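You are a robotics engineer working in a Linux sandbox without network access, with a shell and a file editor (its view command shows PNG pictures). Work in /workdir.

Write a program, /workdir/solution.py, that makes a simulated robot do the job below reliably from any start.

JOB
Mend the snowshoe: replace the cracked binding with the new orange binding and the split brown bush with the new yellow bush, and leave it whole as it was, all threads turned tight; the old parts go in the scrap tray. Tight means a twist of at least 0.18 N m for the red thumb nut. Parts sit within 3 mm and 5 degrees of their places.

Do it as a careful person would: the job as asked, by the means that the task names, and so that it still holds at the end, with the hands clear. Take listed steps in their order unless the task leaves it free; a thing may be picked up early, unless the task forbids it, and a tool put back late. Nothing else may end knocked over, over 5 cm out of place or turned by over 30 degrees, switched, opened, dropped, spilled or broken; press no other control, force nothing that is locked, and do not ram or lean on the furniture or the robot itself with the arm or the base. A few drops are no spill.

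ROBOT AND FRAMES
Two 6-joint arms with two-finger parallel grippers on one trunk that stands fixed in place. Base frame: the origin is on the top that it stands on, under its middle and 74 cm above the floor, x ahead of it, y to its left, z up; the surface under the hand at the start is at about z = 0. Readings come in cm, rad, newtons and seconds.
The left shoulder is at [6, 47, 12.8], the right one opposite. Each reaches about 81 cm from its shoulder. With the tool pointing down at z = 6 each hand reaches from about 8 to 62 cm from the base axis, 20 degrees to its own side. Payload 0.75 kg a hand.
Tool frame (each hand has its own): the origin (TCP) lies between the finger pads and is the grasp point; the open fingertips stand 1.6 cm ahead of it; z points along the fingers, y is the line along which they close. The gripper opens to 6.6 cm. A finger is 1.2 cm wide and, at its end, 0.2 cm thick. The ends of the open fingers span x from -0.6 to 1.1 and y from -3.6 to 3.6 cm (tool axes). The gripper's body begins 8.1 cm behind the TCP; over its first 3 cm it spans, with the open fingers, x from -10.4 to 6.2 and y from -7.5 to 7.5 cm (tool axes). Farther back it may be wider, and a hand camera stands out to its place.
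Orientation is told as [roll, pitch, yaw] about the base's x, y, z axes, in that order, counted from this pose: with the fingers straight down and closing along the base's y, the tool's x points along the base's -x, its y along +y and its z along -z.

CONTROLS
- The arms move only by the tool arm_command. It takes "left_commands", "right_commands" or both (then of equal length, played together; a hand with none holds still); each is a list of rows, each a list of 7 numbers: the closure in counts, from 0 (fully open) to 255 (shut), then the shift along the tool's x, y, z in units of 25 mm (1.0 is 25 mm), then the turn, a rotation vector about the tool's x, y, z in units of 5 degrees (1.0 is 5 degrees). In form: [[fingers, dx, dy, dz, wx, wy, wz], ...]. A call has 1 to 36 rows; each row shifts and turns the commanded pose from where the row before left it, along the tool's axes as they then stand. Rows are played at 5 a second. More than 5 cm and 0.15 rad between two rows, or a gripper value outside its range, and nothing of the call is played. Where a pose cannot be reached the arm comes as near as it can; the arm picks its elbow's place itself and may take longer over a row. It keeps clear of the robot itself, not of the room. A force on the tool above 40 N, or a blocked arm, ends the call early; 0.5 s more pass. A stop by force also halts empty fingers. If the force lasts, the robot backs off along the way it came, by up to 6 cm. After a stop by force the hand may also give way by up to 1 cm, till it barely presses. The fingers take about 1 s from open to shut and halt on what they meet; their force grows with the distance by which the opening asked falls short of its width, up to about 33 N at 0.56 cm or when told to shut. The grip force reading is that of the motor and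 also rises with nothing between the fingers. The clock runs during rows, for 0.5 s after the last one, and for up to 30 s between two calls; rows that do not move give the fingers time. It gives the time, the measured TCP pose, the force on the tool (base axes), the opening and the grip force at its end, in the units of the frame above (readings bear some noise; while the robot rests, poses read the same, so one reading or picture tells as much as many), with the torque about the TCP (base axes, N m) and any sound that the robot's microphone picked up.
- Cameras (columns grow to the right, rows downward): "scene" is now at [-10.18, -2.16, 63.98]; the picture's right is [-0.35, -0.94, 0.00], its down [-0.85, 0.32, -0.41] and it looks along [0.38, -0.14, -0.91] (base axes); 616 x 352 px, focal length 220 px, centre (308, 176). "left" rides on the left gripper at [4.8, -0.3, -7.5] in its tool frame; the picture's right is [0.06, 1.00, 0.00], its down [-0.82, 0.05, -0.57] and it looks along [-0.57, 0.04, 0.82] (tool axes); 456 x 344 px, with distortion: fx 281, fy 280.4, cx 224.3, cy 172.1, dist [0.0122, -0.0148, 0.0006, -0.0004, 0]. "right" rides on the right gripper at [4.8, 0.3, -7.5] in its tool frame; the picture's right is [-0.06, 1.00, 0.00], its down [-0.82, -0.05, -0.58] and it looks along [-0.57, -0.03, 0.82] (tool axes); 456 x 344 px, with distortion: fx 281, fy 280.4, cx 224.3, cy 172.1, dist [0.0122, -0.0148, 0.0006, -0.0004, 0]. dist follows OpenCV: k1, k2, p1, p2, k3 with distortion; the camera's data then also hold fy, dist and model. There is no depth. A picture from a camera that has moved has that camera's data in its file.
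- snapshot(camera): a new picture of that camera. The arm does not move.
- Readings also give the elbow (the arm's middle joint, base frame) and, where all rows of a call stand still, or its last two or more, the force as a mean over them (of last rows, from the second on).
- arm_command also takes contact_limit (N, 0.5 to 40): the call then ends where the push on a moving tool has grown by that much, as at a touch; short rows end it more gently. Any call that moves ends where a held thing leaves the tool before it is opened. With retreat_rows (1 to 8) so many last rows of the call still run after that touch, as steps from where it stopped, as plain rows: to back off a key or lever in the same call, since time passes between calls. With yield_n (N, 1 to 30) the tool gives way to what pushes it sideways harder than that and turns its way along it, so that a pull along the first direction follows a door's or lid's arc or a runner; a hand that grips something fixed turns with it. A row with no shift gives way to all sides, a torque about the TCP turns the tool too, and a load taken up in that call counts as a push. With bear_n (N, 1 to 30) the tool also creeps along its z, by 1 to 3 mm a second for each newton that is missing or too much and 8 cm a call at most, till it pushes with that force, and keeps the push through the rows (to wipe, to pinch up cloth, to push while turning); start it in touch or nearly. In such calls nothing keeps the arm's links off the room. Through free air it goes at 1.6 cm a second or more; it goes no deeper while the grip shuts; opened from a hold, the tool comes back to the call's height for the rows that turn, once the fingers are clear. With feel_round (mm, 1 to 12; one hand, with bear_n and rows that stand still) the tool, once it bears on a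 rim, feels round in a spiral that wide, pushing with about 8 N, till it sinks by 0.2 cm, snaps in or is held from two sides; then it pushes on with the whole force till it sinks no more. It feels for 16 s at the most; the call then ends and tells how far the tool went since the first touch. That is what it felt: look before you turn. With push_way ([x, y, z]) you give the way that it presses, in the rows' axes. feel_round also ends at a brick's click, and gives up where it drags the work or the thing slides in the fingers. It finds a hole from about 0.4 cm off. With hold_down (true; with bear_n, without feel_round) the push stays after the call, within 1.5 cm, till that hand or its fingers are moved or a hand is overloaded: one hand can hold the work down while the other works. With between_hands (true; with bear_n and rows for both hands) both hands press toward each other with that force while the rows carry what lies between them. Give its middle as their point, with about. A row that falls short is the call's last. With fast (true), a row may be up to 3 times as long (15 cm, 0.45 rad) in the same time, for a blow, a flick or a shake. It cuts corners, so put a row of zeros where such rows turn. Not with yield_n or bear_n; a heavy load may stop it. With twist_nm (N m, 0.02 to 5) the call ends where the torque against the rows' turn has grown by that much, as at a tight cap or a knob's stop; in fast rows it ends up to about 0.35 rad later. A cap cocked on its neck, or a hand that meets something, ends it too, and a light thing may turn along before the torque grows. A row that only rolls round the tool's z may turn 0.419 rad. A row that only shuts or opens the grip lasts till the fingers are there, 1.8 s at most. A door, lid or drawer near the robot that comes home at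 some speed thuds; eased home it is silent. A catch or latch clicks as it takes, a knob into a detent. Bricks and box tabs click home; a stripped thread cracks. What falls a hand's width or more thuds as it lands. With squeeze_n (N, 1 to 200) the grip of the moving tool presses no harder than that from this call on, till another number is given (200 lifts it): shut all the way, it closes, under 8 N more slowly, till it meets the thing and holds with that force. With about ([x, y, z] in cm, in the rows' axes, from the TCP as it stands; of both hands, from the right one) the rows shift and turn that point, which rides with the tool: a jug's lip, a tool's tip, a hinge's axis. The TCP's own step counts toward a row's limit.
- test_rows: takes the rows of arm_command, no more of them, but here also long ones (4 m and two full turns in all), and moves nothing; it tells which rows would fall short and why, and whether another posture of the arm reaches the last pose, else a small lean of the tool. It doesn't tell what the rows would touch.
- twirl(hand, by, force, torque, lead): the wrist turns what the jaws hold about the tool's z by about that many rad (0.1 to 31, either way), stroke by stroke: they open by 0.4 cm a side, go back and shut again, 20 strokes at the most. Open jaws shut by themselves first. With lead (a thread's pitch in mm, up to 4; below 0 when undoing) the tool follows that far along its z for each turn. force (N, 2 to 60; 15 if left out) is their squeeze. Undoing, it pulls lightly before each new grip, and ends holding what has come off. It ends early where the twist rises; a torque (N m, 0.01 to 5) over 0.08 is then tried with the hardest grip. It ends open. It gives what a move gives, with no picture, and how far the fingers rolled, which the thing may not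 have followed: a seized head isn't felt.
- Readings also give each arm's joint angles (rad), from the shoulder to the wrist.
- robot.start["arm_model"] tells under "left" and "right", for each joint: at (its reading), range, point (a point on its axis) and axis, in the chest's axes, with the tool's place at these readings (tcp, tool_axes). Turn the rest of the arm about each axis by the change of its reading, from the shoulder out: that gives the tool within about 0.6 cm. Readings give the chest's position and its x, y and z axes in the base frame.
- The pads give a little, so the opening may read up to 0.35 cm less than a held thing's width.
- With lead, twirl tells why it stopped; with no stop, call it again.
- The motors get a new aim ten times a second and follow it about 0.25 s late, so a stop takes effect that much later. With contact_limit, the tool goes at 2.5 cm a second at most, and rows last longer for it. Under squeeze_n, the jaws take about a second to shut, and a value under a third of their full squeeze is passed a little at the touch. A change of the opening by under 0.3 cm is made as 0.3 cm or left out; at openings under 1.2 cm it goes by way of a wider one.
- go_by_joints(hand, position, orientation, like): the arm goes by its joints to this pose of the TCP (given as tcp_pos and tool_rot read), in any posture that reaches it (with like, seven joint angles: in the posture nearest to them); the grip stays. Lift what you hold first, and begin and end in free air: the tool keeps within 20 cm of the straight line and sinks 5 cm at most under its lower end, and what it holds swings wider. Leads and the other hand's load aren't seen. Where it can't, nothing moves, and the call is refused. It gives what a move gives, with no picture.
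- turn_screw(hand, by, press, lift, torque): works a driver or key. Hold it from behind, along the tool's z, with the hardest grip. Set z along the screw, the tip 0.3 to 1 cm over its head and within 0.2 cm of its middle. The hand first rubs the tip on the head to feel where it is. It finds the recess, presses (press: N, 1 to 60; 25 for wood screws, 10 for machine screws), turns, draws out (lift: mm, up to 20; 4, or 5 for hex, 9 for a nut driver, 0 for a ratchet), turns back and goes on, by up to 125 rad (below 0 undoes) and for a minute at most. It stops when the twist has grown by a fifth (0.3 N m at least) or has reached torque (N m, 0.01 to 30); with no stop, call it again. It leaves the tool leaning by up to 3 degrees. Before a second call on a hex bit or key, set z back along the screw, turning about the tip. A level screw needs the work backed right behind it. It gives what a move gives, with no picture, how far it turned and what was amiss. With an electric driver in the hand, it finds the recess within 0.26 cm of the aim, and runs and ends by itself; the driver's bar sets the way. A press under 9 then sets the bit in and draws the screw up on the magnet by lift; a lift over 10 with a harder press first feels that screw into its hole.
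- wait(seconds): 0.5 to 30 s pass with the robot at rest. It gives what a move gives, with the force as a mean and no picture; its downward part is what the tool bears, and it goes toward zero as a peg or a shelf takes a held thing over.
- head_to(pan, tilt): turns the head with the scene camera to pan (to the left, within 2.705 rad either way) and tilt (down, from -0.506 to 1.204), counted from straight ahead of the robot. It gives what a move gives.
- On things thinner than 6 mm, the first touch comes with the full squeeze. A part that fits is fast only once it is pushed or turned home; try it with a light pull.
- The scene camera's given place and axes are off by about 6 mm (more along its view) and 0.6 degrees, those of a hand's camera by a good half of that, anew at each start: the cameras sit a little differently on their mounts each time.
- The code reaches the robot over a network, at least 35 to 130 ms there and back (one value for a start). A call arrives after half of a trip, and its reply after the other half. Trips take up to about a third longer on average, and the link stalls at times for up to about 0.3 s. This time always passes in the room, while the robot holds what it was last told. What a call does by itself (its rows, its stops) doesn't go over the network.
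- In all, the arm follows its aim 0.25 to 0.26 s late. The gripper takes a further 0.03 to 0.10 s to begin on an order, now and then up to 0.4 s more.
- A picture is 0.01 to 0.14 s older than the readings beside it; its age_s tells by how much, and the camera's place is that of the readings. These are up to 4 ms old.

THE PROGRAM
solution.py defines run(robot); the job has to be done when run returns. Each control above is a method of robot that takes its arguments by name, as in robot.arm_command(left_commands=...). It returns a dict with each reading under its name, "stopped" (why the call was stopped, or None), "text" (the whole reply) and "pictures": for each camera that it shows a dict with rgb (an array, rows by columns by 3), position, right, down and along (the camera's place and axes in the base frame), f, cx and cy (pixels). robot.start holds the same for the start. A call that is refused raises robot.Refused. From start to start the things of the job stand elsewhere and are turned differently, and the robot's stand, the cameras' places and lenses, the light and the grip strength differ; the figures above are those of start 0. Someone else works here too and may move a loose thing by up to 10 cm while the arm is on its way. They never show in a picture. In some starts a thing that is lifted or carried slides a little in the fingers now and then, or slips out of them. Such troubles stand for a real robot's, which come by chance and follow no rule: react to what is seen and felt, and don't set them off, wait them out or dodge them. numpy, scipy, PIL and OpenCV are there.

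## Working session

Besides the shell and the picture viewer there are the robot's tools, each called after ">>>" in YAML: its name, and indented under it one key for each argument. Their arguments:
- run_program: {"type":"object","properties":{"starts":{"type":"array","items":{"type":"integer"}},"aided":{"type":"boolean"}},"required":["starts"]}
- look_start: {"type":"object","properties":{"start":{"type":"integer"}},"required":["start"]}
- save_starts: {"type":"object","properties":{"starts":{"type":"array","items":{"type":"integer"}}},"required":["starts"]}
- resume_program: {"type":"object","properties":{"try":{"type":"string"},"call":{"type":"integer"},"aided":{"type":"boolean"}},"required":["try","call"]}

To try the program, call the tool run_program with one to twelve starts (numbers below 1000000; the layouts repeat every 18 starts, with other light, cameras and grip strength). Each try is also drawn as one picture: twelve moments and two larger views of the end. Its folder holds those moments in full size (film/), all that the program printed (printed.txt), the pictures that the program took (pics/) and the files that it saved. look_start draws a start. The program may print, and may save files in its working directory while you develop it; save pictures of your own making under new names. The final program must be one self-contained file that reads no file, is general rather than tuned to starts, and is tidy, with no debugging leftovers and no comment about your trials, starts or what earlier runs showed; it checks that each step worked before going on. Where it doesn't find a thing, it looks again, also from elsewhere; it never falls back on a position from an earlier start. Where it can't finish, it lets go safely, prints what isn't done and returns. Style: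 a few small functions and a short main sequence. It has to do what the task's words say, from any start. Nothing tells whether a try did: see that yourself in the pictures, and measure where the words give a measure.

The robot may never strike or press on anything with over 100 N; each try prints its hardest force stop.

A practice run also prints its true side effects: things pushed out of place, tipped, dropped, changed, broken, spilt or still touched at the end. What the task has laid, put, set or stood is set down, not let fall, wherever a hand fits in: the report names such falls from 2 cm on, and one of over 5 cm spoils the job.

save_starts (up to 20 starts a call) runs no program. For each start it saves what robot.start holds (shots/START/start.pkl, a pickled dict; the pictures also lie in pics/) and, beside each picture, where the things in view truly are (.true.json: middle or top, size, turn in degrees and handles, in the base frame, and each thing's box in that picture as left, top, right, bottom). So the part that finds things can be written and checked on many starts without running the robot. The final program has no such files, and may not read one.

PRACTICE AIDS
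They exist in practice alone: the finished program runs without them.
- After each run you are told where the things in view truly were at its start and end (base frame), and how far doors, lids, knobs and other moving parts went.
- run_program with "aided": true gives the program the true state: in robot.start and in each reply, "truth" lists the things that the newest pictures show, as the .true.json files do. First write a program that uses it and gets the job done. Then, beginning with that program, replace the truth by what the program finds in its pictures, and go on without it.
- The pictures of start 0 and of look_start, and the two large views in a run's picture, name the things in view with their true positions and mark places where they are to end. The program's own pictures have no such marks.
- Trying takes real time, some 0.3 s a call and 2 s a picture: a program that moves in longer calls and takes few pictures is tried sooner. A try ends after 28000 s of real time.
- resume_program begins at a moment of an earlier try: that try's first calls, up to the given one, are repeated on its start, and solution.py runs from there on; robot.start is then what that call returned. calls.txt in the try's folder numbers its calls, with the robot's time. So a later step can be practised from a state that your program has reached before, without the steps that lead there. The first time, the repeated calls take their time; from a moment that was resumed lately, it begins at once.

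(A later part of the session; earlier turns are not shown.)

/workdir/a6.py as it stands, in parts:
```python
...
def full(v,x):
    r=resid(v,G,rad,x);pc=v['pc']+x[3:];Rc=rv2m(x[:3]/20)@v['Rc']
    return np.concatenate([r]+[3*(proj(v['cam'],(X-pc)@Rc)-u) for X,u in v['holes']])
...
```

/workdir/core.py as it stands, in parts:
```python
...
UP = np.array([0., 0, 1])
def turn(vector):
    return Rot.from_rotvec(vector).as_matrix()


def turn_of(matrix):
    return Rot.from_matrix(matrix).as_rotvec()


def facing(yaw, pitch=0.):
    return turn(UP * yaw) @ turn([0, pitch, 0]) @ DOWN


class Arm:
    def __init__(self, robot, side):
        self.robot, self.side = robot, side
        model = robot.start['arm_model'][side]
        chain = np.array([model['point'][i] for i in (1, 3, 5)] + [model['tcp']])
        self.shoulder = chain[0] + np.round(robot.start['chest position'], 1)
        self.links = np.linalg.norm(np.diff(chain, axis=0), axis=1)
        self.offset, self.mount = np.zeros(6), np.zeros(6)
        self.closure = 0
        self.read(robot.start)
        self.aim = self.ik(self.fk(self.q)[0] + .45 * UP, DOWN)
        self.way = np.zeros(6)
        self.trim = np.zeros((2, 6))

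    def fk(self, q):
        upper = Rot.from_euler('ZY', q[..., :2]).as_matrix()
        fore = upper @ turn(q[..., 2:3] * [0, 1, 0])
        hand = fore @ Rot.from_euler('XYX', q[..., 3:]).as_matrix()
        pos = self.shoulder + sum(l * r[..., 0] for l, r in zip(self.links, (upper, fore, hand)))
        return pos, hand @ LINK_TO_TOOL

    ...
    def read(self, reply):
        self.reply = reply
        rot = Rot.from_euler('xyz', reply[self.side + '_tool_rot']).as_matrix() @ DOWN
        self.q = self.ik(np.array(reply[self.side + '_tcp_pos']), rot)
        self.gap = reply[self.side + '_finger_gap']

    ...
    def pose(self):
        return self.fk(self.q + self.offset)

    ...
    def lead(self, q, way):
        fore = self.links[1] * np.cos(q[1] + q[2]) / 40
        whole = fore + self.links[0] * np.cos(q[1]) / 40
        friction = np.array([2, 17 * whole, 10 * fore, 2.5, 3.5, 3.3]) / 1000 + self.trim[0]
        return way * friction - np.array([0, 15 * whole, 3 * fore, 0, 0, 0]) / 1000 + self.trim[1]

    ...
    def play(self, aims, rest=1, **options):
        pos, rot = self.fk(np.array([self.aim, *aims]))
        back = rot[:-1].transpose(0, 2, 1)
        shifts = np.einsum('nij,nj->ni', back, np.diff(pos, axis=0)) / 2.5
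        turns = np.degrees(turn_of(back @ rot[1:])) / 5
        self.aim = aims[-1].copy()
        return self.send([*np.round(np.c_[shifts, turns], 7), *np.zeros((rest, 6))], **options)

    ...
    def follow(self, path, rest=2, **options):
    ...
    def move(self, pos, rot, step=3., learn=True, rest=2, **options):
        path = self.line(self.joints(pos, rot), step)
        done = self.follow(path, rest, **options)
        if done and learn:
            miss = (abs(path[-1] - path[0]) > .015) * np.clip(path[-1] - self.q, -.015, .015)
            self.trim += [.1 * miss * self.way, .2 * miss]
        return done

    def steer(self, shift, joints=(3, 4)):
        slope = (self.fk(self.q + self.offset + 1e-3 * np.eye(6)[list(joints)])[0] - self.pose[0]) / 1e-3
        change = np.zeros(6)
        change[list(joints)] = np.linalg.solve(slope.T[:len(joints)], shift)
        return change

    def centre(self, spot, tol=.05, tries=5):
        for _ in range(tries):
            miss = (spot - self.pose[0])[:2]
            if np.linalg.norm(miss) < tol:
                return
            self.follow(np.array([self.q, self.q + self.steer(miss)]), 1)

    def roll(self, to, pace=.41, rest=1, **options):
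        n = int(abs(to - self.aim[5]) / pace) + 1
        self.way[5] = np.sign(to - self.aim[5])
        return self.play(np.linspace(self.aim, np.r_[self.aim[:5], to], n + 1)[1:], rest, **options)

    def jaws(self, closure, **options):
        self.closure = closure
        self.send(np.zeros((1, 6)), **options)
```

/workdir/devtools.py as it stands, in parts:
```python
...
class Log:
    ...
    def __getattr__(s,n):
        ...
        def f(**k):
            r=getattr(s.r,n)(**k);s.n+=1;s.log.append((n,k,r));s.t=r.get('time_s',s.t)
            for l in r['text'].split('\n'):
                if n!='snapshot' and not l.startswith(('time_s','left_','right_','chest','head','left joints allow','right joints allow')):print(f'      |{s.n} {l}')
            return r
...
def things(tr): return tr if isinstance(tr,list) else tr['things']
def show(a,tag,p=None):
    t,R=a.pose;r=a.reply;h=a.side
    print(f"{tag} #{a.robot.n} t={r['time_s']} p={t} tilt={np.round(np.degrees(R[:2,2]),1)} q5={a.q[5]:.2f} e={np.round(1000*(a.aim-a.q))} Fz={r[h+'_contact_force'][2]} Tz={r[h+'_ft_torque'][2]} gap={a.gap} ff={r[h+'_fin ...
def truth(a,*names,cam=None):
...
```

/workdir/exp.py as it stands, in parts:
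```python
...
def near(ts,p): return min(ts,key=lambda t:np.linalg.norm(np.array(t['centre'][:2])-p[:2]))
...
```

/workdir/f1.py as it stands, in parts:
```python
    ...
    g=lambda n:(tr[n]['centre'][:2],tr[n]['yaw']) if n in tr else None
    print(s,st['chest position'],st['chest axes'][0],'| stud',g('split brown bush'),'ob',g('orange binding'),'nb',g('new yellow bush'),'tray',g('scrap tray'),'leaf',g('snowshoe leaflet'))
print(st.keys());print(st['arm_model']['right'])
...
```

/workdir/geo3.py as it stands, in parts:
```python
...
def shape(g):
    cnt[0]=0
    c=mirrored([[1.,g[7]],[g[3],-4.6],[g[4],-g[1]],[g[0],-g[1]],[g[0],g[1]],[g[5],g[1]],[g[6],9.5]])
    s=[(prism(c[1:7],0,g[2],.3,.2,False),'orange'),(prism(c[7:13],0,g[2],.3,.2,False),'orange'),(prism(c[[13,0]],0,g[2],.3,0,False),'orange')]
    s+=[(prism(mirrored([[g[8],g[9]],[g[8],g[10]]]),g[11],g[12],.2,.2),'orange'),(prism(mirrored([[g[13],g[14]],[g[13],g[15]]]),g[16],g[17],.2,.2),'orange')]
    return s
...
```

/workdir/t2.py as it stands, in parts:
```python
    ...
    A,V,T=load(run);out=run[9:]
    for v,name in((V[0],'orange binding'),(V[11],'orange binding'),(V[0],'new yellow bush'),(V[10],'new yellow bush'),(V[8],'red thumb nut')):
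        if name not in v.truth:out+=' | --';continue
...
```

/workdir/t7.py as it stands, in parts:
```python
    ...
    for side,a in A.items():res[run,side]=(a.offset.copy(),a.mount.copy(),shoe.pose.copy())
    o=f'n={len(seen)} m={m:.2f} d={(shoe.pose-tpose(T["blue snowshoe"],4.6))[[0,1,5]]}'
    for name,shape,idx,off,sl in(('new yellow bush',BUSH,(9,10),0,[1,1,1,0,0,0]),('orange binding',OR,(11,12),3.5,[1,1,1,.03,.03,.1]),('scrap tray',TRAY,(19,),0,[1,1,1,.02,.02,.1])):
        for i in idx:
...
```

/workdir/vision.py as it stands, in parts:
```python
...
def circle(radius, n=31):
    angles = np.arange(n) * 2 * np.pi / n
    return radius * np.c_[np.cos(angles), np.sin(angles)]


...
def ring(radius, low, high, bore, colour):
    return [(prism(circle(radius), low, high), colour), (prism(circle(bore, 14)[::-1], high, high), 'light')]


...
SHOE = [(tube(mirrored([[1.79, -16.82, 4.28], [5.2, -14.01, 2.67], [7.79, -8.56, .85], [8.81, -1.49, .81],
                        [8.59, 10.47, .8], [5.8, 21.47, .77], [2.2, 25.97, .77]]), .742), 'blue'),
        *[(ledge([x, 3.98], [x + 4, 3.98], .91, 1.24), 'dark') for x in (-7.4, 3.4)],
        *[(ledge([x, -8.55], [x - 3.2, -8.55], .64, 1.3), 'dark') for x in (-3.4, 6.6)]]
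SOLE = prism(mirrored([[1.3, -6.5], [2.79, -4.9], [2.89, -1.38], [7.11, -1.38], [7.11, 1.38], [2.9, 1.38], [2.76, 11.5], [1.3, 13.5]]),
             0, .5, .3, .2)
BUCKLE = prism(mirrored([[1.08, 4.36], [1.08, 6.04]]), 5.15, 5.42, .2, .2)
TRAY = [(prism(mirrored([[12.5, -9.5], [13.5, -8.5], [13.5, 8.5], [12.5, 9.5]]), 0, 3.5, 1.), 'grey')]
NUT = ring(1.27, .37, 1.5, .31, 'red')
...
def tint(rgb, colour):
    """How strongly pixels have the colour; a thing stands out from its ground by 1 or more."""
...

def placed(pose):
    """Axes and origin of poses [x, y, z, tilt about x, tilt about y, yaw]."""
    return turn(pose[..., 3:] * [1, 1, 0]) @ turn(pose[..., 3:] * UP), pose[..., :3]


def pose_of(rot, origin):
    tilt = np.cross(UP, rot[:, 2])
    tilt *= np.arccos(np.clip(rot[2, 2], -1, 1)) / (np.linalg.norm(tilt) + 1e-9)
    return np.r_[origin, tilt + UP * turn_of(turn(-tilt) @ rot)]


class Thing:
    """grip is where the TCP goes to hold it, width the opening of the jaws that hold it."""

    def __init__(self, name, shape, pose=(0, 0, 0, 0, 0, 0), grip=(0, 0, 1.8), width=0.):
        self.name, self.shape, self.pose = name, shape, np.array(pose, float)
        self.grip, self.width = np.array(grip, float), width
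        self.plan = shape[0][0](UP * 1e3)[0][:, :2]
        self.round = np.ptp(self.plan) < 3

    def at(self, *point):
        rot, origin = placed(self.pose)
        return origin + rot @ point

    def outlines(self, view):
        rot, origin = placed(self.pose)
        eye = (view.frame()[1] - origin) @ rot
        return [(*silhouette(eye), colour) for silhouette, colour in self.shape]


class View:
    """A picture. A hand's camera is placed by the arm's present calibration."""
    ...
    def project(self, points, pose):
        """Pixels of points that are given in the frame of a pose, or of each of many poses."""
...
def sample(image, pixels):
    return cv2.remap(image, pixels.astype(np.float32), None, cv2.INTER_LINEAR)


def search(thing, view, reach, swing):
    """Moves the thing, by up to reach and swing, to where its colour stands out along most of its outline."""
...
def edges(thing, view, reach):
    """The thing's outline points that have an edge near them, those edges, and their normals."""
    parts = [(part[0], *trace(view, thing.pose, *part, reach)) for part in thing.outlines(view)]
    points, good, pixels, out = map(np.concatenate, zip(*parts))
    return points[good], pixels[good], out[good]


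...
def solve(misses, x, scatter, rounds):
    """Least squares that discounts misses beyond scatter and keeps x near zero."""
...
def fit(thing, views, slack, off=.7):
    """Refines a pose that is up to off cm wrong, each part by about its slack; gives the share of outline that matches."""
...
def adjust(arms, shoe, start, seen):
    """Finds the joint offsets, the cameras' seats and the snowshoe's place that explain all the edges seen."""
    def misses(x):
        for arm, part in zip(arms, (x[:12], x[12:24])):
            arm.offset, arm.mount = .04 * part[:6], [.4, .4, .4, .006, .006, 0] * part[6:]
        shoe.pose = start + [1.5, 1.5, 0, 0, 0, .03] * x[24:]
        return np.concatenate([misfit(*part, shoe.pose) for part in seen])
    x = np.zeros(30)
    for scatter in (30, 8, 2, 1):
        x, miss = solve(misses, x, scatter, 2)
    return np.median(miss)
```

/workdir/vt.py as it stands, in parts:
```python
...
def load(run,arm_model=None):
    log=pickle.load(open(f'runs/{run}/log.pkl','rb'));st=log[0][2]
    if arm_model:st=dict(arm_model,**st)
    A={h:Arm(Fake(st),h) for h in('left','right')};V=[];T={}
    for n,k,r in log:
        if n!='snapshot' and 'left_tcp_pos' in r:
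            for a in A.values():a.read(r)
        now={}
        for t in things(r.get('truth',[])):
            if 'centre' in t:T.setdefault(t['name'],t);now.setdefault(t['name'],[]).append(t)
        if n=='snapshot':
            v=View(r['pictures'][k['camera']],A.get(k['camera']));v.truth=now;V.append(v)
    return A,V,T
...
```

```bash
cd /workdir && df -h . | tail -1 && python3 - <<'P'
s=open('core.py').read()
a=s.index('    def steer(');b=s.index('    def roll(')
s=s[:a]+'''    def centre(self, pos, rot, lever=0., tol=.04, tries=5):
        """Trims with the wrist alone, till the held thing or the TCP is over its place; lever weighs its yaw."""
        point = self.grasp[1] if self.load else np.zeros(3)

        def miss(q):
            here, axes = self.fk(q + self.offset)
            return np.r_[(here - pos + (axes - rot) @ point)[:2], lever * turn_of(axes @ rot.T)[2]]
        for _ in range(tries):
            off = miss(self.q)
            if np.linalg.norm(off) < tol:
                break
            slope = np.array([miss(self.q + nudge) - off for nudge in 1e-3 * np.eye(6)[3:]]).T / 1e-3
            change = np.linalg.solve(slope.T @ slope + .1 * np.eye(3), -slope.T @ off)
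            self.follow(np.array([self.q, self.q + np.r_[0, 0, 0, change]]), 1)

    def relax(self):
        """Takes the strain off the joints, so that the hand neither presses nor creeps."""
        self.play([self.q + self.lead(self.q, 0)], 0)

'''+s[b:]
s+='''
    def hold(self, thing):
        (pos, rot), (axes, origin) = self.pose, placed(thing.pose)
        self.load, self.grasp = thing, (rot.T @ axes, (origin - pos) @ rot)

    def load_pose(self):
        pos, rot = self.pose
        return pose_of(rot @ self.grasp[0], pos + rot @ self.grasp[1])

    def hand_for(self, pose):
        """The hand's pose that brings the held thing to a pose."""
        axes, origin = placed(pose)
        rot = axes @ self.grasp[0].T
        return origin - rot @ self.grasp[1], rot
'''
s=s.replace("        self.closure = 0\n","        self.closure, self.load, self.grasp = 0, None, None\n")
s=s.replace("        self.way[5] = np.sign(to - self.aim[5])\n","")
v=open('vision.py').read()
a=v.index('def placed(');b=v.index('class Thing')
s=s.replace('class Arm:',v[a:b]+'class Arm:')
v=v[:a]+v[b:]
open('core.py','w').write(s);open('vision.py','w').write(v)
P
cat > job.py <<'E'
from vision import *

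# ---------------------------------------------------------------- moving about

HOVER = 11.                 # height of the TCP between places
REACH = 56.                 # how far from its shoulder a hand works upright
ROLL = 2.9                  # how far the wrist rolls either way
OPEN, AJAR, SHUT = 80, 115, 255
STUDS, STUD_TIP = (-5.8, 5.8), 4.7
NUT_FREE = 4.28             # height of a nut that rests on the start of its thread
TIGHT = .36                 # N m at the wrist, of which its own friction takes a little


class Trouble(Exception):
    pass


class Missed(Trouble):
    """A part is not in the hand, or not in its place; it is worth another try."""


class Bench:
    def __init__(self, robot):
        def binding(name, colour):
            return Thing(name, [(SOLE, colour), (BUCKLE, colour)], grip=(0, 5.2, 5.6), width=1.7)

        def bush(name, colour):
            return Thing(name, ring(1.1, 0, 1.2, .35, colour), width=2)
        self.robot = robot
        self.arms = self.left, self.right = Arm(robot, 'left'), Arm(robot, 'right')
        self.shoe, self.tray = Thing('snowshoe', SHOE), Thing('scrap tray', TRAY)
        self.binding, self.cracked = binding('orange binding', 'orange'), binding('cracked binding', 'grey')
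        self.new_bush, self.old_bush = bush('new bush', 'yellow'), bush('sound bush', 'yellow')
        self.split_bush = bush('split bush', 'brown')
        self.nuts = [Thing('nut', NUT, width=2.35) for _ in STUDS]
        self.things = [self.shoe, self.tray, self.binding, self.cracked, self.new_bush, self.old_bush, self.split_bush, *self.nuts]
        self.seats = {self.binding: (0, 0, 2), self.cracked: (0, 0, 2), **{nut: (x, 0, 3.7) for nut, x in zip(self.nuts, STUDS)}}
        self.mounted = {self.cracked, *self.nuts}
        self.shoe_home = None

    def seat(self, part):
        return np.r_[self.shoe.at(*self.seats[part]), self.shoe.pose[3:]]


def at(spot, z):
    return np.r_[spot[:2], z]


def raised(pose, by):
    return pose + [0, 0, by, 0, 0, 0]


def span(a, b):
    return np.linalg.norm(a[..., :2] - b[..., :2], axis=-1)


def azimuth(arm, spot):
    return np.arctan2(spot[1] - arm.shoulder[1], spot[0] - arm.shoulder[0])


def look(arm):
    return View(arm.robot.snapshot(camera=arm.side)['pictures'][arm.side], arm)


def fly(arm, pos, rot):
    """Rises clear of the bench and goes over to a place, staying clear."""
    height = max(HOVER, 7.5 + (arm.load.grip[2] if arm.load else 0))
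    here, axes = arm.pose
    if here[2] < height - 1:
        arm.move(at(here, height), axes, .7 if arm.load else 1.5)
    goal = at(pos, max(pos[2], height))
    for _ in range(3):
        check_load(arm)
        if arm.move(goal, rot):
            return check_load(arm)
    raise Trouble(f'the {arm.side} hand is held up on its way')


def withdraw(arm):
    fly(arm, arm.shoulder + [28, 0, 12], facing(0))


def check_load(arm):
    """Keeps track of the held thing, and notices when it has slipped out."""
    thing = arm.load
    if thing:
        thing.pose = arm.load_pose()
        if arm.gap < thing.width - .7:
            thing.pose[2:5], arm.load = 0, None
            raise Missed(f'the {thing.name} slipped out')


def room(bench, points, *but):
    """How far points are from everything that stands on the table."""
    free = np.ones((400, 400), np.uint8)
    for thing in bench.things:
        if thing not in but and thing.pose.any():
            plan = thing.plan @ turn(UP * thing.pose[5])[:2, :2].T + thing.pose[:2]
            cv2.fillConvexPoly(free, cv2.convexHull(np.int32(2 * plan + 200.5)), 0)
    cv2.circle(free, (200, 200), 10, 0, -1)
    cells = np.int32(2 * points + 200.5)
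    return cv2.distanceTransform(free, cv2.DIST_L2, 5)[cells[..., 1], cells[..., 0]] / 2


def free_place(bench, thing, near, needs):
    """A place on the table near a spot, with room round the thing, where each (arm, point of it) is in reach."""
    yaw = bench.shoe.pose[5]
    axes = turn(UP * yaw)[:2, :2]
    spots = near[:2] + np.mgrid[-15:8:.5, -20:20:.5].reshape(2, -1).T
    score = np.minimum(room(bench, spots[:, None] + thing.plan[::4] @ axes.T, thing).min(1), 4) - .15 * span(spots, near)
    for arm, point in needs:
        score -= 99 * (abs(span(spots + axes @ point[:2], arm.shoulder) - (REACH + 22) / 2) > (REACH - 22) / 2)
    if score.max() < -9:
        raise Trouble(f'there is no room for the {thing.name}')
    return np.r_[spots[score.argmax()], 0, 0, 0, yaw]


# ---------------------------------------------------------------- finding things

def survey(bench, *things):
    """Looks for things with the head's camera, both arms being out of the way."""
    for arm in bench.arms:
        withdraw(arm)
    bench.robot.head_to(pan=0, tilt=1.1)
    view = View(bench.robot.snapshot(camera='scene')['pictures']['scene'])
    for thing in things:
        x, y, reach, swing = {bench.shoe: (35, 0, 25, .5), bench.tray: (35, 25, 30, 1.6)}.get(thing, (25, -25, 35, np.pi))
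        thing.pose = np.array([x, y, 0, 0, 0, 0.])
        sight(bench, thing, view, reach, swing)


def sight(bench, thing, view, reach, swing):
    """Moves the thing to where a view shows it, if it does; its look-alikes are left out."""
    for other in bench.things:
        if other is not thing and other.shape[0][1] == thing.shape[0][1] and other.round and other.pose.any():
            cv2.fillConvexPoly(view.free, np.int32(view.project(np.c_[circle(2), np.full(31, .6)], other.pose)), 0)
    before = thing.pose.copy()
    seen = search(thing, view, reach, swing * (not thing.round)) > (.6 if thing.round else .3)
    if seen and view.arm:
        seen = fit(thing, [view], [1, 1, .2, 0, 0, .1 * (not thing.round)]) > .2
    if not seen:
        thing.pose = before
    return seen


def find(bench, arm, thing):
    """Looks for a loose thing, also from the sides and with the head's camera, till two looks agree."""
    for attempt, (back, height, side) in enumerate(2 * [(7, 15, 0), (7, 15, 0), (10, 22, .7), (10, 22, -.7), (7, 15, 0)]):
        if attempt == 5:
            survey(bench, thing)
        before, middle = thing.pose.copy(), thing.at(*thing.plan.mean(0), 0)
        yaw = azimuth(arm, middle) + side
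        back = np.clip(span(middle, arm.shoulder) - 17, 0, back)
        fly(arm, at(middle - back * np.array([np.cos(yaw), np.sin(yaw), 0]), height), facing(yaw))
        if arm.closure:
            arm.jaws(0)
        view = look(arm)
        if (thing.round and sight(bench, thing, view, 2.5, 0) or sight(bench, thing, view, 14, np.pi)) and span(thing.pose, before) < 2:
            return
    raise Trouble(f'the {thing.name} is not to be found')


def sight_shoe(bench, arm):
    """Measures where the snowshoe is from beside its studs, and gives that view."""
    shoe = bench.shoe
    for back, height, reach in ((8, 13, 1), (8, 13, 12), (10, 22, 14), (8, 13, 4)):
        fly(arm, shoe.at(-back, 0, height), facing(shoe.pose[5]))
        if arm.closure:
            arm.jaws(0)
        view, before = look(arm), shoe.pose.copy()
        search(shoe, view, reach, .04 * reach)
        if fit(shoe, [view], [.5, .5, .03, 0, 0, .03]) < .15:
            shoe.pose = before
        elif span(shoe.pose, before) < 1.5:
            shoe.pose[2] = 0
            for part in bench.mounted:
                part.pose = bench.seat(part)
            return view
    raise Trouble('the snowshoe is not to be found')


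def calibrate(bench):
    """Looks at the snowshoe from several sides with each hand, and learns where the hands truly are."""
    sights = {bench.right: [(-3, 0, 20, 0, 0), (0, 8, 15, -1.4, 0), (-10, -10, 15, .8, -.45), (0, -7, 14, 1.6, 0),
                            (8, 0, 14, 3.1, 0), (-2, 0, 11, 0, 0), (-8, 0, 12, .4, 0)],
              bench.left: [(-3, 20, 20, 0, 0), (0, 24, 13, -1.6, 0), (0, 14, 14, 1.5, 0), (5, 18, 14, -3.1, 0),
                           (0, 16, 17, -1.57, -.3), (-8, 16, 11, -.8, 0)]}
    shoe, start, seen = bench.shoe, bench.shoe.pose.copy(), []
    for arm, places in sights.items():
        others = len(seen)
        for *point, yaw, pitch in places:
            fly(arm, shoe.at(*point), facing(yaw, pitch))
            view, probe = look(arm), Thing(shoe.name, SHOE, shoe.pose)
            search(probe, view, *((3, .1) if len(seen) > others else (6, .2)))
            if fit(probe, [view], [1, 1, 2, .06, .06, .05]) > .04:
                seen.append((view, edges(probe, view, 2)))
                scatter = adjust(bench.arms, shoe, start, seen)
        if len(seen) < others + 4 or scatter > 1:
            raise Trouble(f'the {arm.side} hand does not see the snowshoe clearly')
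        withdraw(arm)


# ---------------------------------------------------------------- handling parts

def grip_turn(bench, arm, thing):
    """The hand's yaw on a thing: in the wrist's range, with room for the fingers, and its bulk off the back of the bench."""
    turns = np.array([0, np.pi]) if not thing.round else np.arange(12) * np.pi / 6
    yaws, spot = thing.pose[5] + turns, thing.at(*thing.grip)
    score = -9. * (np.cos(azimuth(arm, spot) - yaws) < np.cos(ROLL - .1)) - .01 * turns
    if thing.round and thing not in bench.mounted:
        fingers = spot[:2] + np.multiply.outer([-3, 3], np.c_[-np.sin(yaws), np.cos(yaws)])
        score += np.minimum(room(bench, fingers, thing).min(0), 1.5) + .5 * np.cos(yaws) * np.sign(40 - spot[0])
    return turns[score.argmax()]


def grasp(bench, arm, thing):
    """Finds a part, comes down round it, looks at it from close by and shuts the jaws on it."""
    loose = thing not in bench.mounted
    if loose:
        find(bench, arm, thing)
    else:
        sight_shoe(bench, arm)
    twist = grip_turn(bench, arm, thing)
    if thing.round:
        thing.pose[5], twist = thing.pose[5] + twist, 0

    def hand(above):
        return thing.at(*thing.grip) + above * UP, placed(thing.pose)[0] @ facing(twist)
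    fly(arm, *hand(3))
    arm.jaws(OPEN)
    arm.move(*hand(1.5), 1.2)
    if loose and fit(thing, [look(arm)], [.5, .5, .5, *np.multiply([.02, .02, .05], not thing.round)], 1.) < .2:
        raise Missed(f'the {thing.name} is not under the hand')
    arm.move(*hand(0), .5, learn=False)
    arm.centre(*hand(0), tol=.07, tries=3)
    arm.relax()
    arm.jaws(SHUT)
    if abs(arm.gap - thing.width) > .35:
        arm.jaws(OPEN)
        raise Missed(f'the jaws did not shut on the {thing.name}')
    arm.hold(thing)


def inspect(arm):
    """Measures how the held part sits in the fingers."""
    check_load(arm)
    thing = arm.load
    if fit(thing, [look(arm)], [.2, .2, .15, .02, .02, .03 * (not thing.round)]) < .12:
        raise Missed(f'the {thing.name} sits askew in the fingers')
    arm.hold(thing)


def release(arm):
    check_load(arm)
    arm.relax()
    arm.load = None
    arm.jaws(OPEN)


def set_down(arm, pose):
    """Lowers the held part till what is under it takes it over, and lets go."""
    thing = arm.load
    fly(arm, *arm.hand_for(pose))
    for height, step in ((1.2, 1.2), (-.4, .4)):
        arm.move(*arm.hand_for(raised(pose, height)), step, learn=False)
        check_load(arm)
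    for _ in range(3):
        if thing.pose[2] > pose[2] + height + .2:
            break
        height -= .4
        arm.move(*arm.hand_for(raised(pose, height)), .4, learn=False)
        check_load(arm)
    release(arm)


def slip_on(bench, arm, pose):
    """Lowers the held part over its studs, down to a pose, and lets go once it is there."""
    thing = arm.load
    entry, holes = STUD_TIP - pose[2], [0] if thing.round else STUDS
    fly(arm, *arm.hand_for(pose))
    for nudge in [(0, 0), (0, 0), *circle(.12, 5), *circle(.22, 6)]:
        goal = pose + [*nudge, 0, 0, 0, 0]
        arm.move(*arm.hand_for(raised(goal, entry + 1)), 1)
        inspect(arm)
        hand = arm.hand_for(raised(goal, entry + .25))
        arm.move(*hand, .3, learn=False)
        arm.centre(*hand, 6 * (not thing.round))
        arm.move(*arm.hand_for(raised(goal, entry - .45)), .2, learn=False)
        arm.play(arm.aim + np.outer([.5, 1, .5, 0, -.5, -1, -.5, 0], [0, 0, 0, 0, 0, .45 if thing.round else .025]))
        inspect(arm)
        if max(thing.at(x, 0, 0)[2] for x in holes) < STUD_TIP - .22:
            arm.move(*arm.hand_for(raised(at_height(thing.pose, pose), -.15)), .3, learn=False)
            return release(arm)
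    raise Missed(f'the {thing.name} does not go over the studs')


def at_height(now, pose):
    return np.r_[now[:2], pose[2:]]


def persist(bench, arm, action):
    """Runs an action, and runs it again when a part was missed."""
    for tries_left in (3, 2, 1, 0):
        try:
            return action()
        except Missed as miss:
            if not tries_left:
                raise
            print(f'Trying again: {miss}.')
            put_aside(bench, arm)


def put_aside(bench, arm):
    """Sets down what the hand holds, if anything, beside the snowshoe's toe."""
    if arm.load:
        set_down(arm, free_place(bench, arm.load, bench.shoe.at(-15, -10, 0), [(arm, arm.load.grip)]))


def take(bench, arm, thing):
    grasp(bench, arm, thing)
    bench.mounted.discard(thing)


def shift(bench, arm, thing, pose):
    def action():
        take(bench, arm, thing)
        set_down(arm, pose)
    persist(bench, arm, action)


def park(bench, thing):
    arm = bench.right
    shift(bench, arm, thing, free_place(bench, thing, bench.shoe.at(-15, -10, 0), [(arm, thing.grip)]))


def scrap(bench, thing, place):
    """Lays a part in the tray. What the left hand cannot reach is first brought over by the right."""
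    left, right, tray = bench.left, bench.right, bench.tray
    if span(thing.at(*thing.grip), left.shoulder) > REACH:
        shift(bench, right, thing, free_place(bench, thing, np.array([15, -2]), [(arm, thing.grip) for arm in bench.arms]))
    withdraw(right)
    for _ in range(3):
        find(bench, left, tray)
        yaw = (tray.pose[5] + np.pi / 2) % np.pi - np.pi / 2
        tray.pose[5] = yaw
        shift(bench, left, thing, np.r_[at(tray.at(*place, 0), .4), 0, 0, yaw - np.pi / 2])
        find(bench, left, tray)
        if all(abs((thing.at(*thing.plan.mean(0), 0) - tray.pose[:3]) @ placed(tray.pose)[0])[:2] < (12, 8)):
            return withdraw(left)
    raise Trouble(f'the {thing.name} does not stay in the tray')


def mount(bench, thing):
    """Puts a part on its studs, and checks that it lies there."""
    arm, rests = bench.right, NUT_FREE - 3.7 if thing in bench.nuts else 0

    def action():
        take(bench, arm, thing)
        slip_on(bench, arm, raised(bench.seat(thing), rests))
        view = sight_shoe(bench, arm)
        thing.pose = pose = raised(bench.seat(thing), rests)
        if fit(thing, [view], [.3, .3, .3, 0, 0, .03]) < .2 or np.linalg.norm(thing.pose - pose) > .5:
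            raise Missed(f'the {thing.name} is not in its place')
    persist(bench, arm, action)
    bench.mounted.add(thing)


def hold_shoe(bench):
    """The left hand pins the snowshoe's heel to the table."""
    arm, spot, rot = bench.left, bench.shoe.at(0, 22.5, 2.85), facing(bench.shoe.pose[5] + np.pi / 2)
    fly(arm, spot, rot)
    arm.jaws(200)
    arm.move(spot + UP, rot, 1.5)
    arm.move(spot - .9 * UP, rot, .4, learn=False)


def drag_shoe(bench, pose):
    """The left hand slides the snowshoe by its binding."""
    arm, shoe = bench.left, bench.shoe
    binding = bench.cracked if bench.cracked in bench.mounted else bench.binding
    withdraw(bench.right)
    for _ in range(3):
        persist(bench, arm, lambda: grasp(bench, arm, binding))
        arm.move(*arm.hand_for(raised(pose, 2)), .6, learn=False)
        shoe.pose[[0, 1, 5]] = arm.load_pose()[[0, 1, 5]]
        release(arm)
        sight_shoe(bench, arm)
        if span(shoe.pose, pose) < 1 and abs(shoe.pose[5] - pose[5]) < .1:
            return withdraw(arm)
    raise Trouble('the snowshoe does not slide')


# ---------------------------------------------------------------- turning nuts

def straddle(bench, nut, roll):
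    """Brings the open jaws down round a nut on its stud, with the wrist rolled to where a stroke begins."""
    arm, spot = bench.right, nut.at(0, 0, 1.7)
    rot = facing(azimuth(arm, spot) - roll)
    fly(arm, spot, rot)
    arm.jaws(OPEN)
    arm.move(spot, rot, .8)


def regrip(arm, nut, roll):
    arm.jaws(AJAR)
    if abs(arm.aim[5] - roll) > .2:
        arm.roll(roll)
    arm.centre(nut.pose[:3], arm.pose[1], tol=.07, tries=3)
    arm.relax()
    arm.jaws(SHUT)
    if abs(arm.gap - nut.width) > .35:
        arm.jaws(OPEN)
        raise Missed('the jaws did not shut on the nut')


def nut_height(arm, nut):
    """Opens the jaws and sees how high the nut sits."""
    arm.relax()
    arm.jaws(OPEN)
    if fit(nut, [look(arm)], [.05, .05, .5, 0, 0, 0]) < .2:
        raise Missed('the nut is not on its stud')
    return nut.pose[2]


def unscrew(bench, nut):
    arm = bench.right
    sight_shoe(bench, arm)
    straddle(bench, nut, ROLL)
    for strokes in (8, 3, 3, 3):
        for _ in range(strokes):
            regrip(arm, nut, ROLL)
            arm.roll(-ROLL)
        if nut_height(arm, nut) > NUT_FREE - .15:
            bench.seats[nut] = (*bench.seats[nut][:2], NUT_FREE)
            return
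    raise Trouble('a nut does not come undone')


def tighten(bench, nut):
    """Runs a nut down till the twist rises, then turns it in small steps till it is tight."""
    arm = bench.right
    straddle(bench, nut, -ROLL)
    for stroke in range(16):
        regrip(arm, nut, -ROLL)
        arm.play([arm.q + arm.lead(arm.q, np.array([0, 1, 0, 0, 0, 0]))], 0)
        if arm.roll(ROLL, .41 if stroke < 5 else .2, twist_nm=.12):
            arm.relax()
            continue
        arm.relax()
        if arm.q[5] > ROLL - 1:
            regrip(arm, nut, 0)
        twists = [0]
        while len(twists) < 14 and np.mean(twists[-2:]) < TIGHT:
            arm.roll(arm.aim[5] + .07, rest=2)
            twists.append(arm.reply[arm.side + '_ft_torque'][2])
        if np.mean(twists[-2:]) >= TIGHT:
            if nut_height(arm, nut) > bench.seat(nut)[2] + .25:
                raise Trouble('a nut jams before it is down')
            return
        arm.relax()
    raise Trouble('a nut does not come tight')


# ---------------------------------------------------------------- the job

def get_bearings(bench):
    survey(bench, bench.shoe, bench.tray, bench.binding, bench.new_bush)
    calibrate(bench)
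    for thing in (bench.new_bush, bench.binding):
        find(bench, bench.right, thing)


def bring_shoe_in_reach(bench):
    shoe, right = bench.shoe, bench.right
    needs = [(right, np.array([STUDS[1], 0, 0])), (right, bench.binding.grip)]
    if any(span(shoe.at(*point), arm.shoulder) > REACH for arm, point in needs):
        bench.shoe_home = shoe.pose.copy()
        drag_shoe(bench, free_place(bench, shoe, shoe.pose, needs))


def take_off_nuts(bench):
    hold_shoe(bench)
    for nut in bench.nuts:
        seat = bench.seats[nut]
        persist(bench, bench.right, lambda: unscrew(bench, nut))
        park(bench, nut)
        bench.seats[nut] = seat


def take_off_bushes(bench):
    view, shoe = sight_shoe(bench, bench.right), bench.shoe
    tops = np.array([view.project(np.c_[circle(.75) + [x, 0], np.full(31, 3.7)], shoe.pose) for x in STUDS])
    split, sound = (STUDS[i] for i in np.argsort(tint(sample(view.rgb, tops), 'yellow').mean(1)))
    for bush, x in ((bench.split_bush, split), (bench.new_bush, split), (bench.old_bush, sound)):
        bench.seats[bush] = (x, 0, 2.5)
    bench.mounted |= {bench.split_bush, bench.old_bush}
    park(bench, bench.old_bush)
    withdraw(bench.left)
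    scrap(bench, bench.split_bush, (5.5, -6))


def scrap_cracked_binding(bench):
    scrap(bench, bench.cracked, (-3.5, 0))


def fit_new_binding(bench):
    hold_shoe(bench)
    sight_shoe(bench, bench.right)
    mount(bench, bench.binding)


def fit_bushes(bench):
    for bush in (bench.new_bush, bench.old_bush):
        mount(bench, bush)


def fit_and_tighten_nuts(bench):
    for nut in bench.nuts:
        mount(bench, nut)
        persist(bench, bench.right, lambda: tighten(bench, nut))
        sight_shoe(bench, bench.right)


def put_shoe_back(bench):
    withdraw(bench.left)
    if bench.shoe_home is not None:
        drag_shoe(bench, bench.shoe_home)


STEPS = [get_bearings, bring_shoe_in_reach, take_off_nuts, take_off_bushes, scrap_cracked_binding,
         fit_new_binding, fit_bushes, fit_and_tighten_nuts, put_shoe_back]


def clear_hands(bench):
    for arm in bench.arms:
        for action in (lambda: put_aside(bench, arm), lambda: arm.jaws(OPEN), lambda: withdraw(arm)):
            try:
                action()
            except (Trouble, bench.robot.Refused) as trouble:
                print(f'While clearing the hands: {trouble}.')


def run(robot):
    bench, steps = Bench(robot), list(STEPS)
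    try:
        while steps:
            steps[0](bench)
            steps.pop(0)
        print('The snowshoe is mended.')
    except (Trouble, robot.Refused) as trouble:
        print(f'Stopped: {trouble}. Not done:', ', '.join(step.__name__.replace('_', ' ') for step in steps))
    clear_hands(bench)
E
cat > dev.py <<'E'
"""Dev harness: runs job steps with a log file, checkpoints and truth comparisons."""
import pickle, traceback, functools, copy
import job, vision, core
from job import *
np.set_printoptions(precision=2, suppress=True, linewidth=250)
class Log:
    def __init__(s, robot, n=0):
        s.r=robot; s.start=robot.start; s.Refused=robot.Refused; s.n=n; s.t=robot.start['time_s']; s.log=[]; s.truth=[]; s.f=open('log.txt','w'); s.depth=0; s.views=[]
    def say(s,*a): print(f'{s.n:4d} {s.t:6.1f}','  '*s.depth,*a,file=s.f,flush=True)
    def __getattr__(s,n):
        if n.startswith('__'): raise AttributeError(n)
        def f(**k):
            r=getattr(s.r,n)(**k); s.n+=1; s.t=r.get('time_s',s.t)
            if 'truth' in r: tr=r['truth']; s.truth=[t for t in (tr if isinstance(tr,list) else tr['things']) if 'centre' in t]
            s.log.append((s.n,n,k,{a:b for a,b in r.items() if a!='pictures'}))
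            for l in r['text'].split('\n'):
                if n!='snapshot' and l and not l.startswith(('time_s','left_','right_','chest','head','left joints allow','right joints allow')): s.say('!!',l[:200])
            return r
        return f
NAMES={'snowshoe':('blue snowshoe',4.6,None),'orange binding':('orange binding',3.5,2.7),'cracked binding':('cracked binding',3.5,2.7),'scrap tray':('scrap tray',0,None),'nut':('red thumb nut',0,.75),'new bush':('yellow bush',0,.6),'sound bush':('yellow bush',0,.6),'split bush':('brown bush',0,.6)}
def true_pose(R,thing):
    n,off,h=NAMES[thing.name];c=[t for t in R.truth if n in t['name']]
    if not c: return None
    t=min(c,key=lambda t:span(np.array(t['centre']),thing.pose));y=np.radians(t['yaw']+90)
    return np.r_[np.array(t['centre'][:2])-off*np.array([-np.sin(y),np.cos(y)]),0 if h is None else t['centre'][2]-h,np.radians(t.get('tilt',0)),0,y]
def hand(a):
    p,r=a.pose;x=a.reply
    return f"{a.side[0]} {p} tilt{np.round(np.degrees(r[:2,2]),1)} q5={a.q[5]:.2f} e={np.round(1000*(a.aim-a.q)).astype(int)} Fz={x[a.side+'_contact_force'][2]} Tz={x[a.side+'_ft_torque'][2]} gap={a.gap}"
def instrument(R,bench):
    def wrap(mod,name,after=None,enter=True):
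        f=getattr(mod,name)
        @functools.wraps(f)
        def g(*a,**k):
            if enter: R.say(name,*[x.name if isinstance(x,Thing) else x.side if isinstance(x,Arm) else np.round(x,2) for x in a if isinstance(x,(Thing,Arm,np.ndarray))]);R.depth+=1
            try: out=f(*a,**k)
            except Exception as e:
                if enter: R.say('raised',repr(e))
                raise
            finally: R.depth-=enter
            if after: after(out,*a,**k)
            return out
        setattr(mod,name,g)
    def fitted(out,t,views,*a,**k):
        p=true_pose(R,t);v=views[0];v.arm and R.views.append((R.n,v.arm.side,v.q,v.arm.gap,v.arm.offset.copy(),v.arm.mount.copy(),t.name,t.pose.copy(),out,bench.shoe.pose.copy(),R.truth))
        R.say(f'fit {t.name} {out:.2f}',t.pose[:3],np.round(np.degrees(t.pose[3:]),1),'' if p is None else f'err {np.round(10*(t.pose-p)[:3],1)} truetilt {np.degrees(p[3]):.0f}')
    for n in 'survey find sight_shoe calibrate grasp set_down slip_on scrap mount hold_shoe drag_shoe unscrew tighten park put_aside'.split(): wrap(job,n)
    wrap(job,'fit',fitted,False)
    wrap(job,'search',lambda out,t,v,reach,sw: (reach>1 or out<.3) and R.say(f'search {t.name} r{reach} {out:.2f}',t.pose[[0,1,5]]),False)
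    wrap(job,'adjust',lambda out,*a: R.say(f'adjust {out:.2f}',bench.shoe.pose[[0,1,5]]),False)
    wrap(Arm,'move',lambda out,a,p,*x,**k: R.say('mv',hand(a),'miss',np.round(10*(a.pose[0]-p),1)),False)
    wrap(Arm,'centre',lambda out,a,p,*x,**k: R.say('ct',hand(a),'miss',np.round(10*(a.pose[0]-p),1)),False)
    wrap(Arm,'roll',lambda out,a,*x,**k: R.say('roll',hand(a)),False)
    wrap(Arm,'jaws',lambda out,a,c,**k: c==255 and R.say('shut',hand(a)),False)
def state(b):
    i=b.things.index
    return copy.deepcopy(dict(arms=[{k:(i(v) if k=='load' and v else v) for k,v in a.__dict__.items() if k!='robot'} for a in b.arms],poses=[t.pose for t in b.things],seats={i(t):s for t,s in b.seats.items()},mounted=[i(t) for t in b.mounted],home=b.shoe_home))
def restore(b,s):
    for a,d in zip(b.arms,s['arms']): a.__dict__.update(d)
    for t,p in zip(b.things,s['poses']): t.pose=p
    b.seats={b.things[i]:x for i,x in s['seats'].items()};b.mounted={b.things[i] for i in s['mounted']};b.shoe_home=s['home']
def go(robot,first=0,last=99,source=None,extra=None):
    n=0
    if source:
        n,s,model=pickle.load(open(f'/workdir/runs/{source}/ck{first}.pkl','rb'));robot.start.setdefault('arm_model',model)
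    R=Log(robot,n);b=Bench(R)
    if source: restore(b,s)
    instrument(R,b);marks=[]
    try:
        for k,step in list(enumerate(job.STEPS))[first:last]:
            pickle.dump((R.n,state(b),robot.start['arm_model']),open(f'ck{k}.pkl','wb'));R.say('=====',k,step.__name__);marks.append(f'{k}@{R.n}')
            step(b)
        if extra: extra(b,R)
        print('done',R.n,R.t,*marks)
    except Exception as e:
        print('FAILED',R.n,R.t,repr(e),*marks);R.say(traceback.format_exc())
    try:
        if last==99: clear_hands(b)
    finally: pickle.dump((R.log,R.views),open('log.pkl','wb'))
E
cat > solution.py <<'E'
import sys; sys.path.insert(0,'/workdir')
import dev
def run(robot): dev.go(robot)
E
python3 -c "import dev"
```

```text
/dev/vda        252G  2.4G   79G   3% /
```

>>> run_program:
  starts: [4,3,17]
  aided: true

```text
start 4: the program ran to its end; ended at 1430 s after 881 calls; force stops 0; side effects: none; picture: runs/018_start4/film.png
truly, at the start (base frame, cm): orange binding middle [37.4, -38.3, 2.7], turned -79.0 degrees; yellow bush middle [37.8, -4.5, 3.1], turned -90.0 degrees; new yellow bush middle [15.1, -24.5, 0.6], turned 57.0 degrees; red thumb nut middle [37.8, -4.5, 4.4], turned -90.0 degrees; red thumb nut middle [26.2, -4.5, 4.4], turned -90.0 degrees; cracked binding middle [32.0, -1.0, 4.7], turned -90.0 degrees; scrap tray top [32.6, 40.2, 0.4], turned -104.0 degrees; blue snowshoe middle [32.0, 0.1, 2.5], turned -90.0 degrees; snowshoe leaflet middle [57.6, 4.2, 13.3], turned -90.0 degrees; scrap tray middle [32.6, 40.2, 1.8], turned -104.0 degrees
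truly, at the end (base frame, cm): orange binding middle [32.8, 0.2, 4.7], turned -106.0 degrees; red thumb nut middle [37.3, -4.6, 4.4], turned -93.0 degrees; red thumb nut middle [26.1, -1.6, 4.4], turned 20.0 degrees; cracked binding middle [33.2, 40.1, 3.1], turned 166.0 degrees; split brown bush middle [37.1, 32.8, 1.0], turned 146.0 degrees; scrap tray top [32.6, 40.2, 0.4], turned -104.0 degrees; scrap tray middle [32.6, 40.2, 1.8], turned -104.0 degrees
Trying again: the jaws did not shut on the nut.
Trying again: the jaws did not shut on the split bush.
Trying again: the new bush sits askew in the fingers.
done 877 1421.7 0@0 1@37 2@37 3@227 4@286 5@309 6@368 7@584 8@875

start 3: the program ran to its end; ended at 999 s after 566 calls; force stops 0; side effects: snowshoe was pushed out of place; picture: runs/018_start3/film.png
truly, at the start (base frame, cm): orange binding middle [16.3, -28.3, 2.7], turned 68.0 degrees; yellow bush middle [37.8, 5.5, 3.1], turned -90.0 degrees; new yellow bush middle [44.9, -3.6, 0.6], turned 21.0 degrees; red thumb nut middle [37.8, 5.5, 4.4], turned -90.0 degrees; red thumb nut middle [26.2, 5.5, 4.4], turned -90.0 degrees; cracked binding middle [32.0, 9.0, 4.7], turned -90.0 degrees; scrap tray top [44.5, 47.5, 0.4], turned -92.0 degrees; blue snowshoe middle [32.0, 10.1, 2.5], turned -90.0 degrees; snowshoe leaflet middle [60.9, 3.9, 13.3], turned -92.0 degrees; scrap tray middle [44.5, 47.5, 1.8], turned -92.0 degrees
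truly, at the end (base frame, cm): orange binding middle [30.4, 1.4, 6.8], turned -91.0 degrees; yellow bush middle [16.4, -5.9, 0.6], turned -83.0 degrees; new yellow bush middle [44.9, -3.6, 0.6], turned 21.0 degrees; red thumb nut middle [10.3, -12.6, 0.8], turned 39.0 degrees; red thumb nut middle [16.2, -11.9, 0.8], turned -172.0 degrees; cracked binding middle [45.2, 47.4, 3.1], turned 178.0 degrees; split brown bush middle [50.5, 41.3, 1.0], turned -179.0 degrees; scrap tray top [44.5, 47.5, 0.4], turned -92.0 degrees; scrap tray middle [44.5, 47.5, 1.8], turned -92.0 degrees
Trying again: the jaws did not shut on the nut.
Trying again: the jaws did not shut on the nut.
Trying again: the jaws did not shut on the nut.
Trying again: the jaws did not shut on the split bush.
Trying again: the jaws did not shut on the split bush.
Trying again: the jaws did not shut on the split bush.
Trying again: the orange binding is not in its place.
Trying again: the orange binding is not in its place.
Trying again: the orange binding is not in its place.
FAILED 561 984.6 Missed('the orange binding is not in its place') 0@0 1@37 2@57 3@322 4@409 5@434

start 17: the program ran to its end; ended at 1131 s after 638 calls; force stops 0; side effects: none; picture: runs/018_start17/film.png
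truly, at the start (base frame, cm): orange binding middle [44.9, -52.5, 2.7], turned -83.0 degrees; yellow bush middle [37.8, -19.5, 3.1], turned -90.0 degrees; new yellow bush middle [10.8, -19.3, 0.6], turned -137.0 degrees; red thumb nut middle [37.8, -19.5, 4.4], turned -90.0 degrees; red thumb nut middle [26.2, -19.5, 4.4], turned -90.0 degrees; cracked binding middle [32.0, -16.0, 4.7], turned -90.0 degrees; split brown bush middle [26.2, -19.5, 3.1], turned -90.0 degrees; scrap tray top [35.6, 24.4, 0.4], turned -81.0 degrees; blue snowshoe middle [32.0, -14.9, 2.5], turned -90.0 degrees; scrap tray middle [35.6, 24.4, 1.8], turned -81.0 degrees; snowshoe leaflet middle [59.5, -11.3, 13.3], turned -77.0 degrees
truly, at the end (base frame, cm): orange binding middle [32.2, -17.0, 4.7], turned -99.0 degrees; yellow bush middle [37.6, -21.3, 3.1], turned -121.0 degrees; red thumb nut middle [11.5, -25.3, 0.8], turned 98.0 degrees; red thumb nut middle [26.1, -19.6, 4.4], turned 7.0 degrees; cracked binding middle [35.6, 24.5, 3.1], turned -170.0 degrees; split brown bush middle [41.6, 18.5, 1.0], turned -160.0 degrees; scrap tray top [35.6, 24.4, 0.4], turned -81.0 degrees; scrap tray middle [35.6, 24.4, 1.8], turned -81.0 degrees; blue snowshoe middle [32.5, -15.8, 2.5], turned -98.0 degrees
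Trying again: the jaws did not shut on the nut.
Trying again: the jaws did not shut on the nut.
Trying again: the new bush is not under the hand.
FAILED 632 1115.6 Trouble('a nut jams before it is down') 0@0 1@37 2@37 3@279 4@346 5@389 6@425 7@541
```

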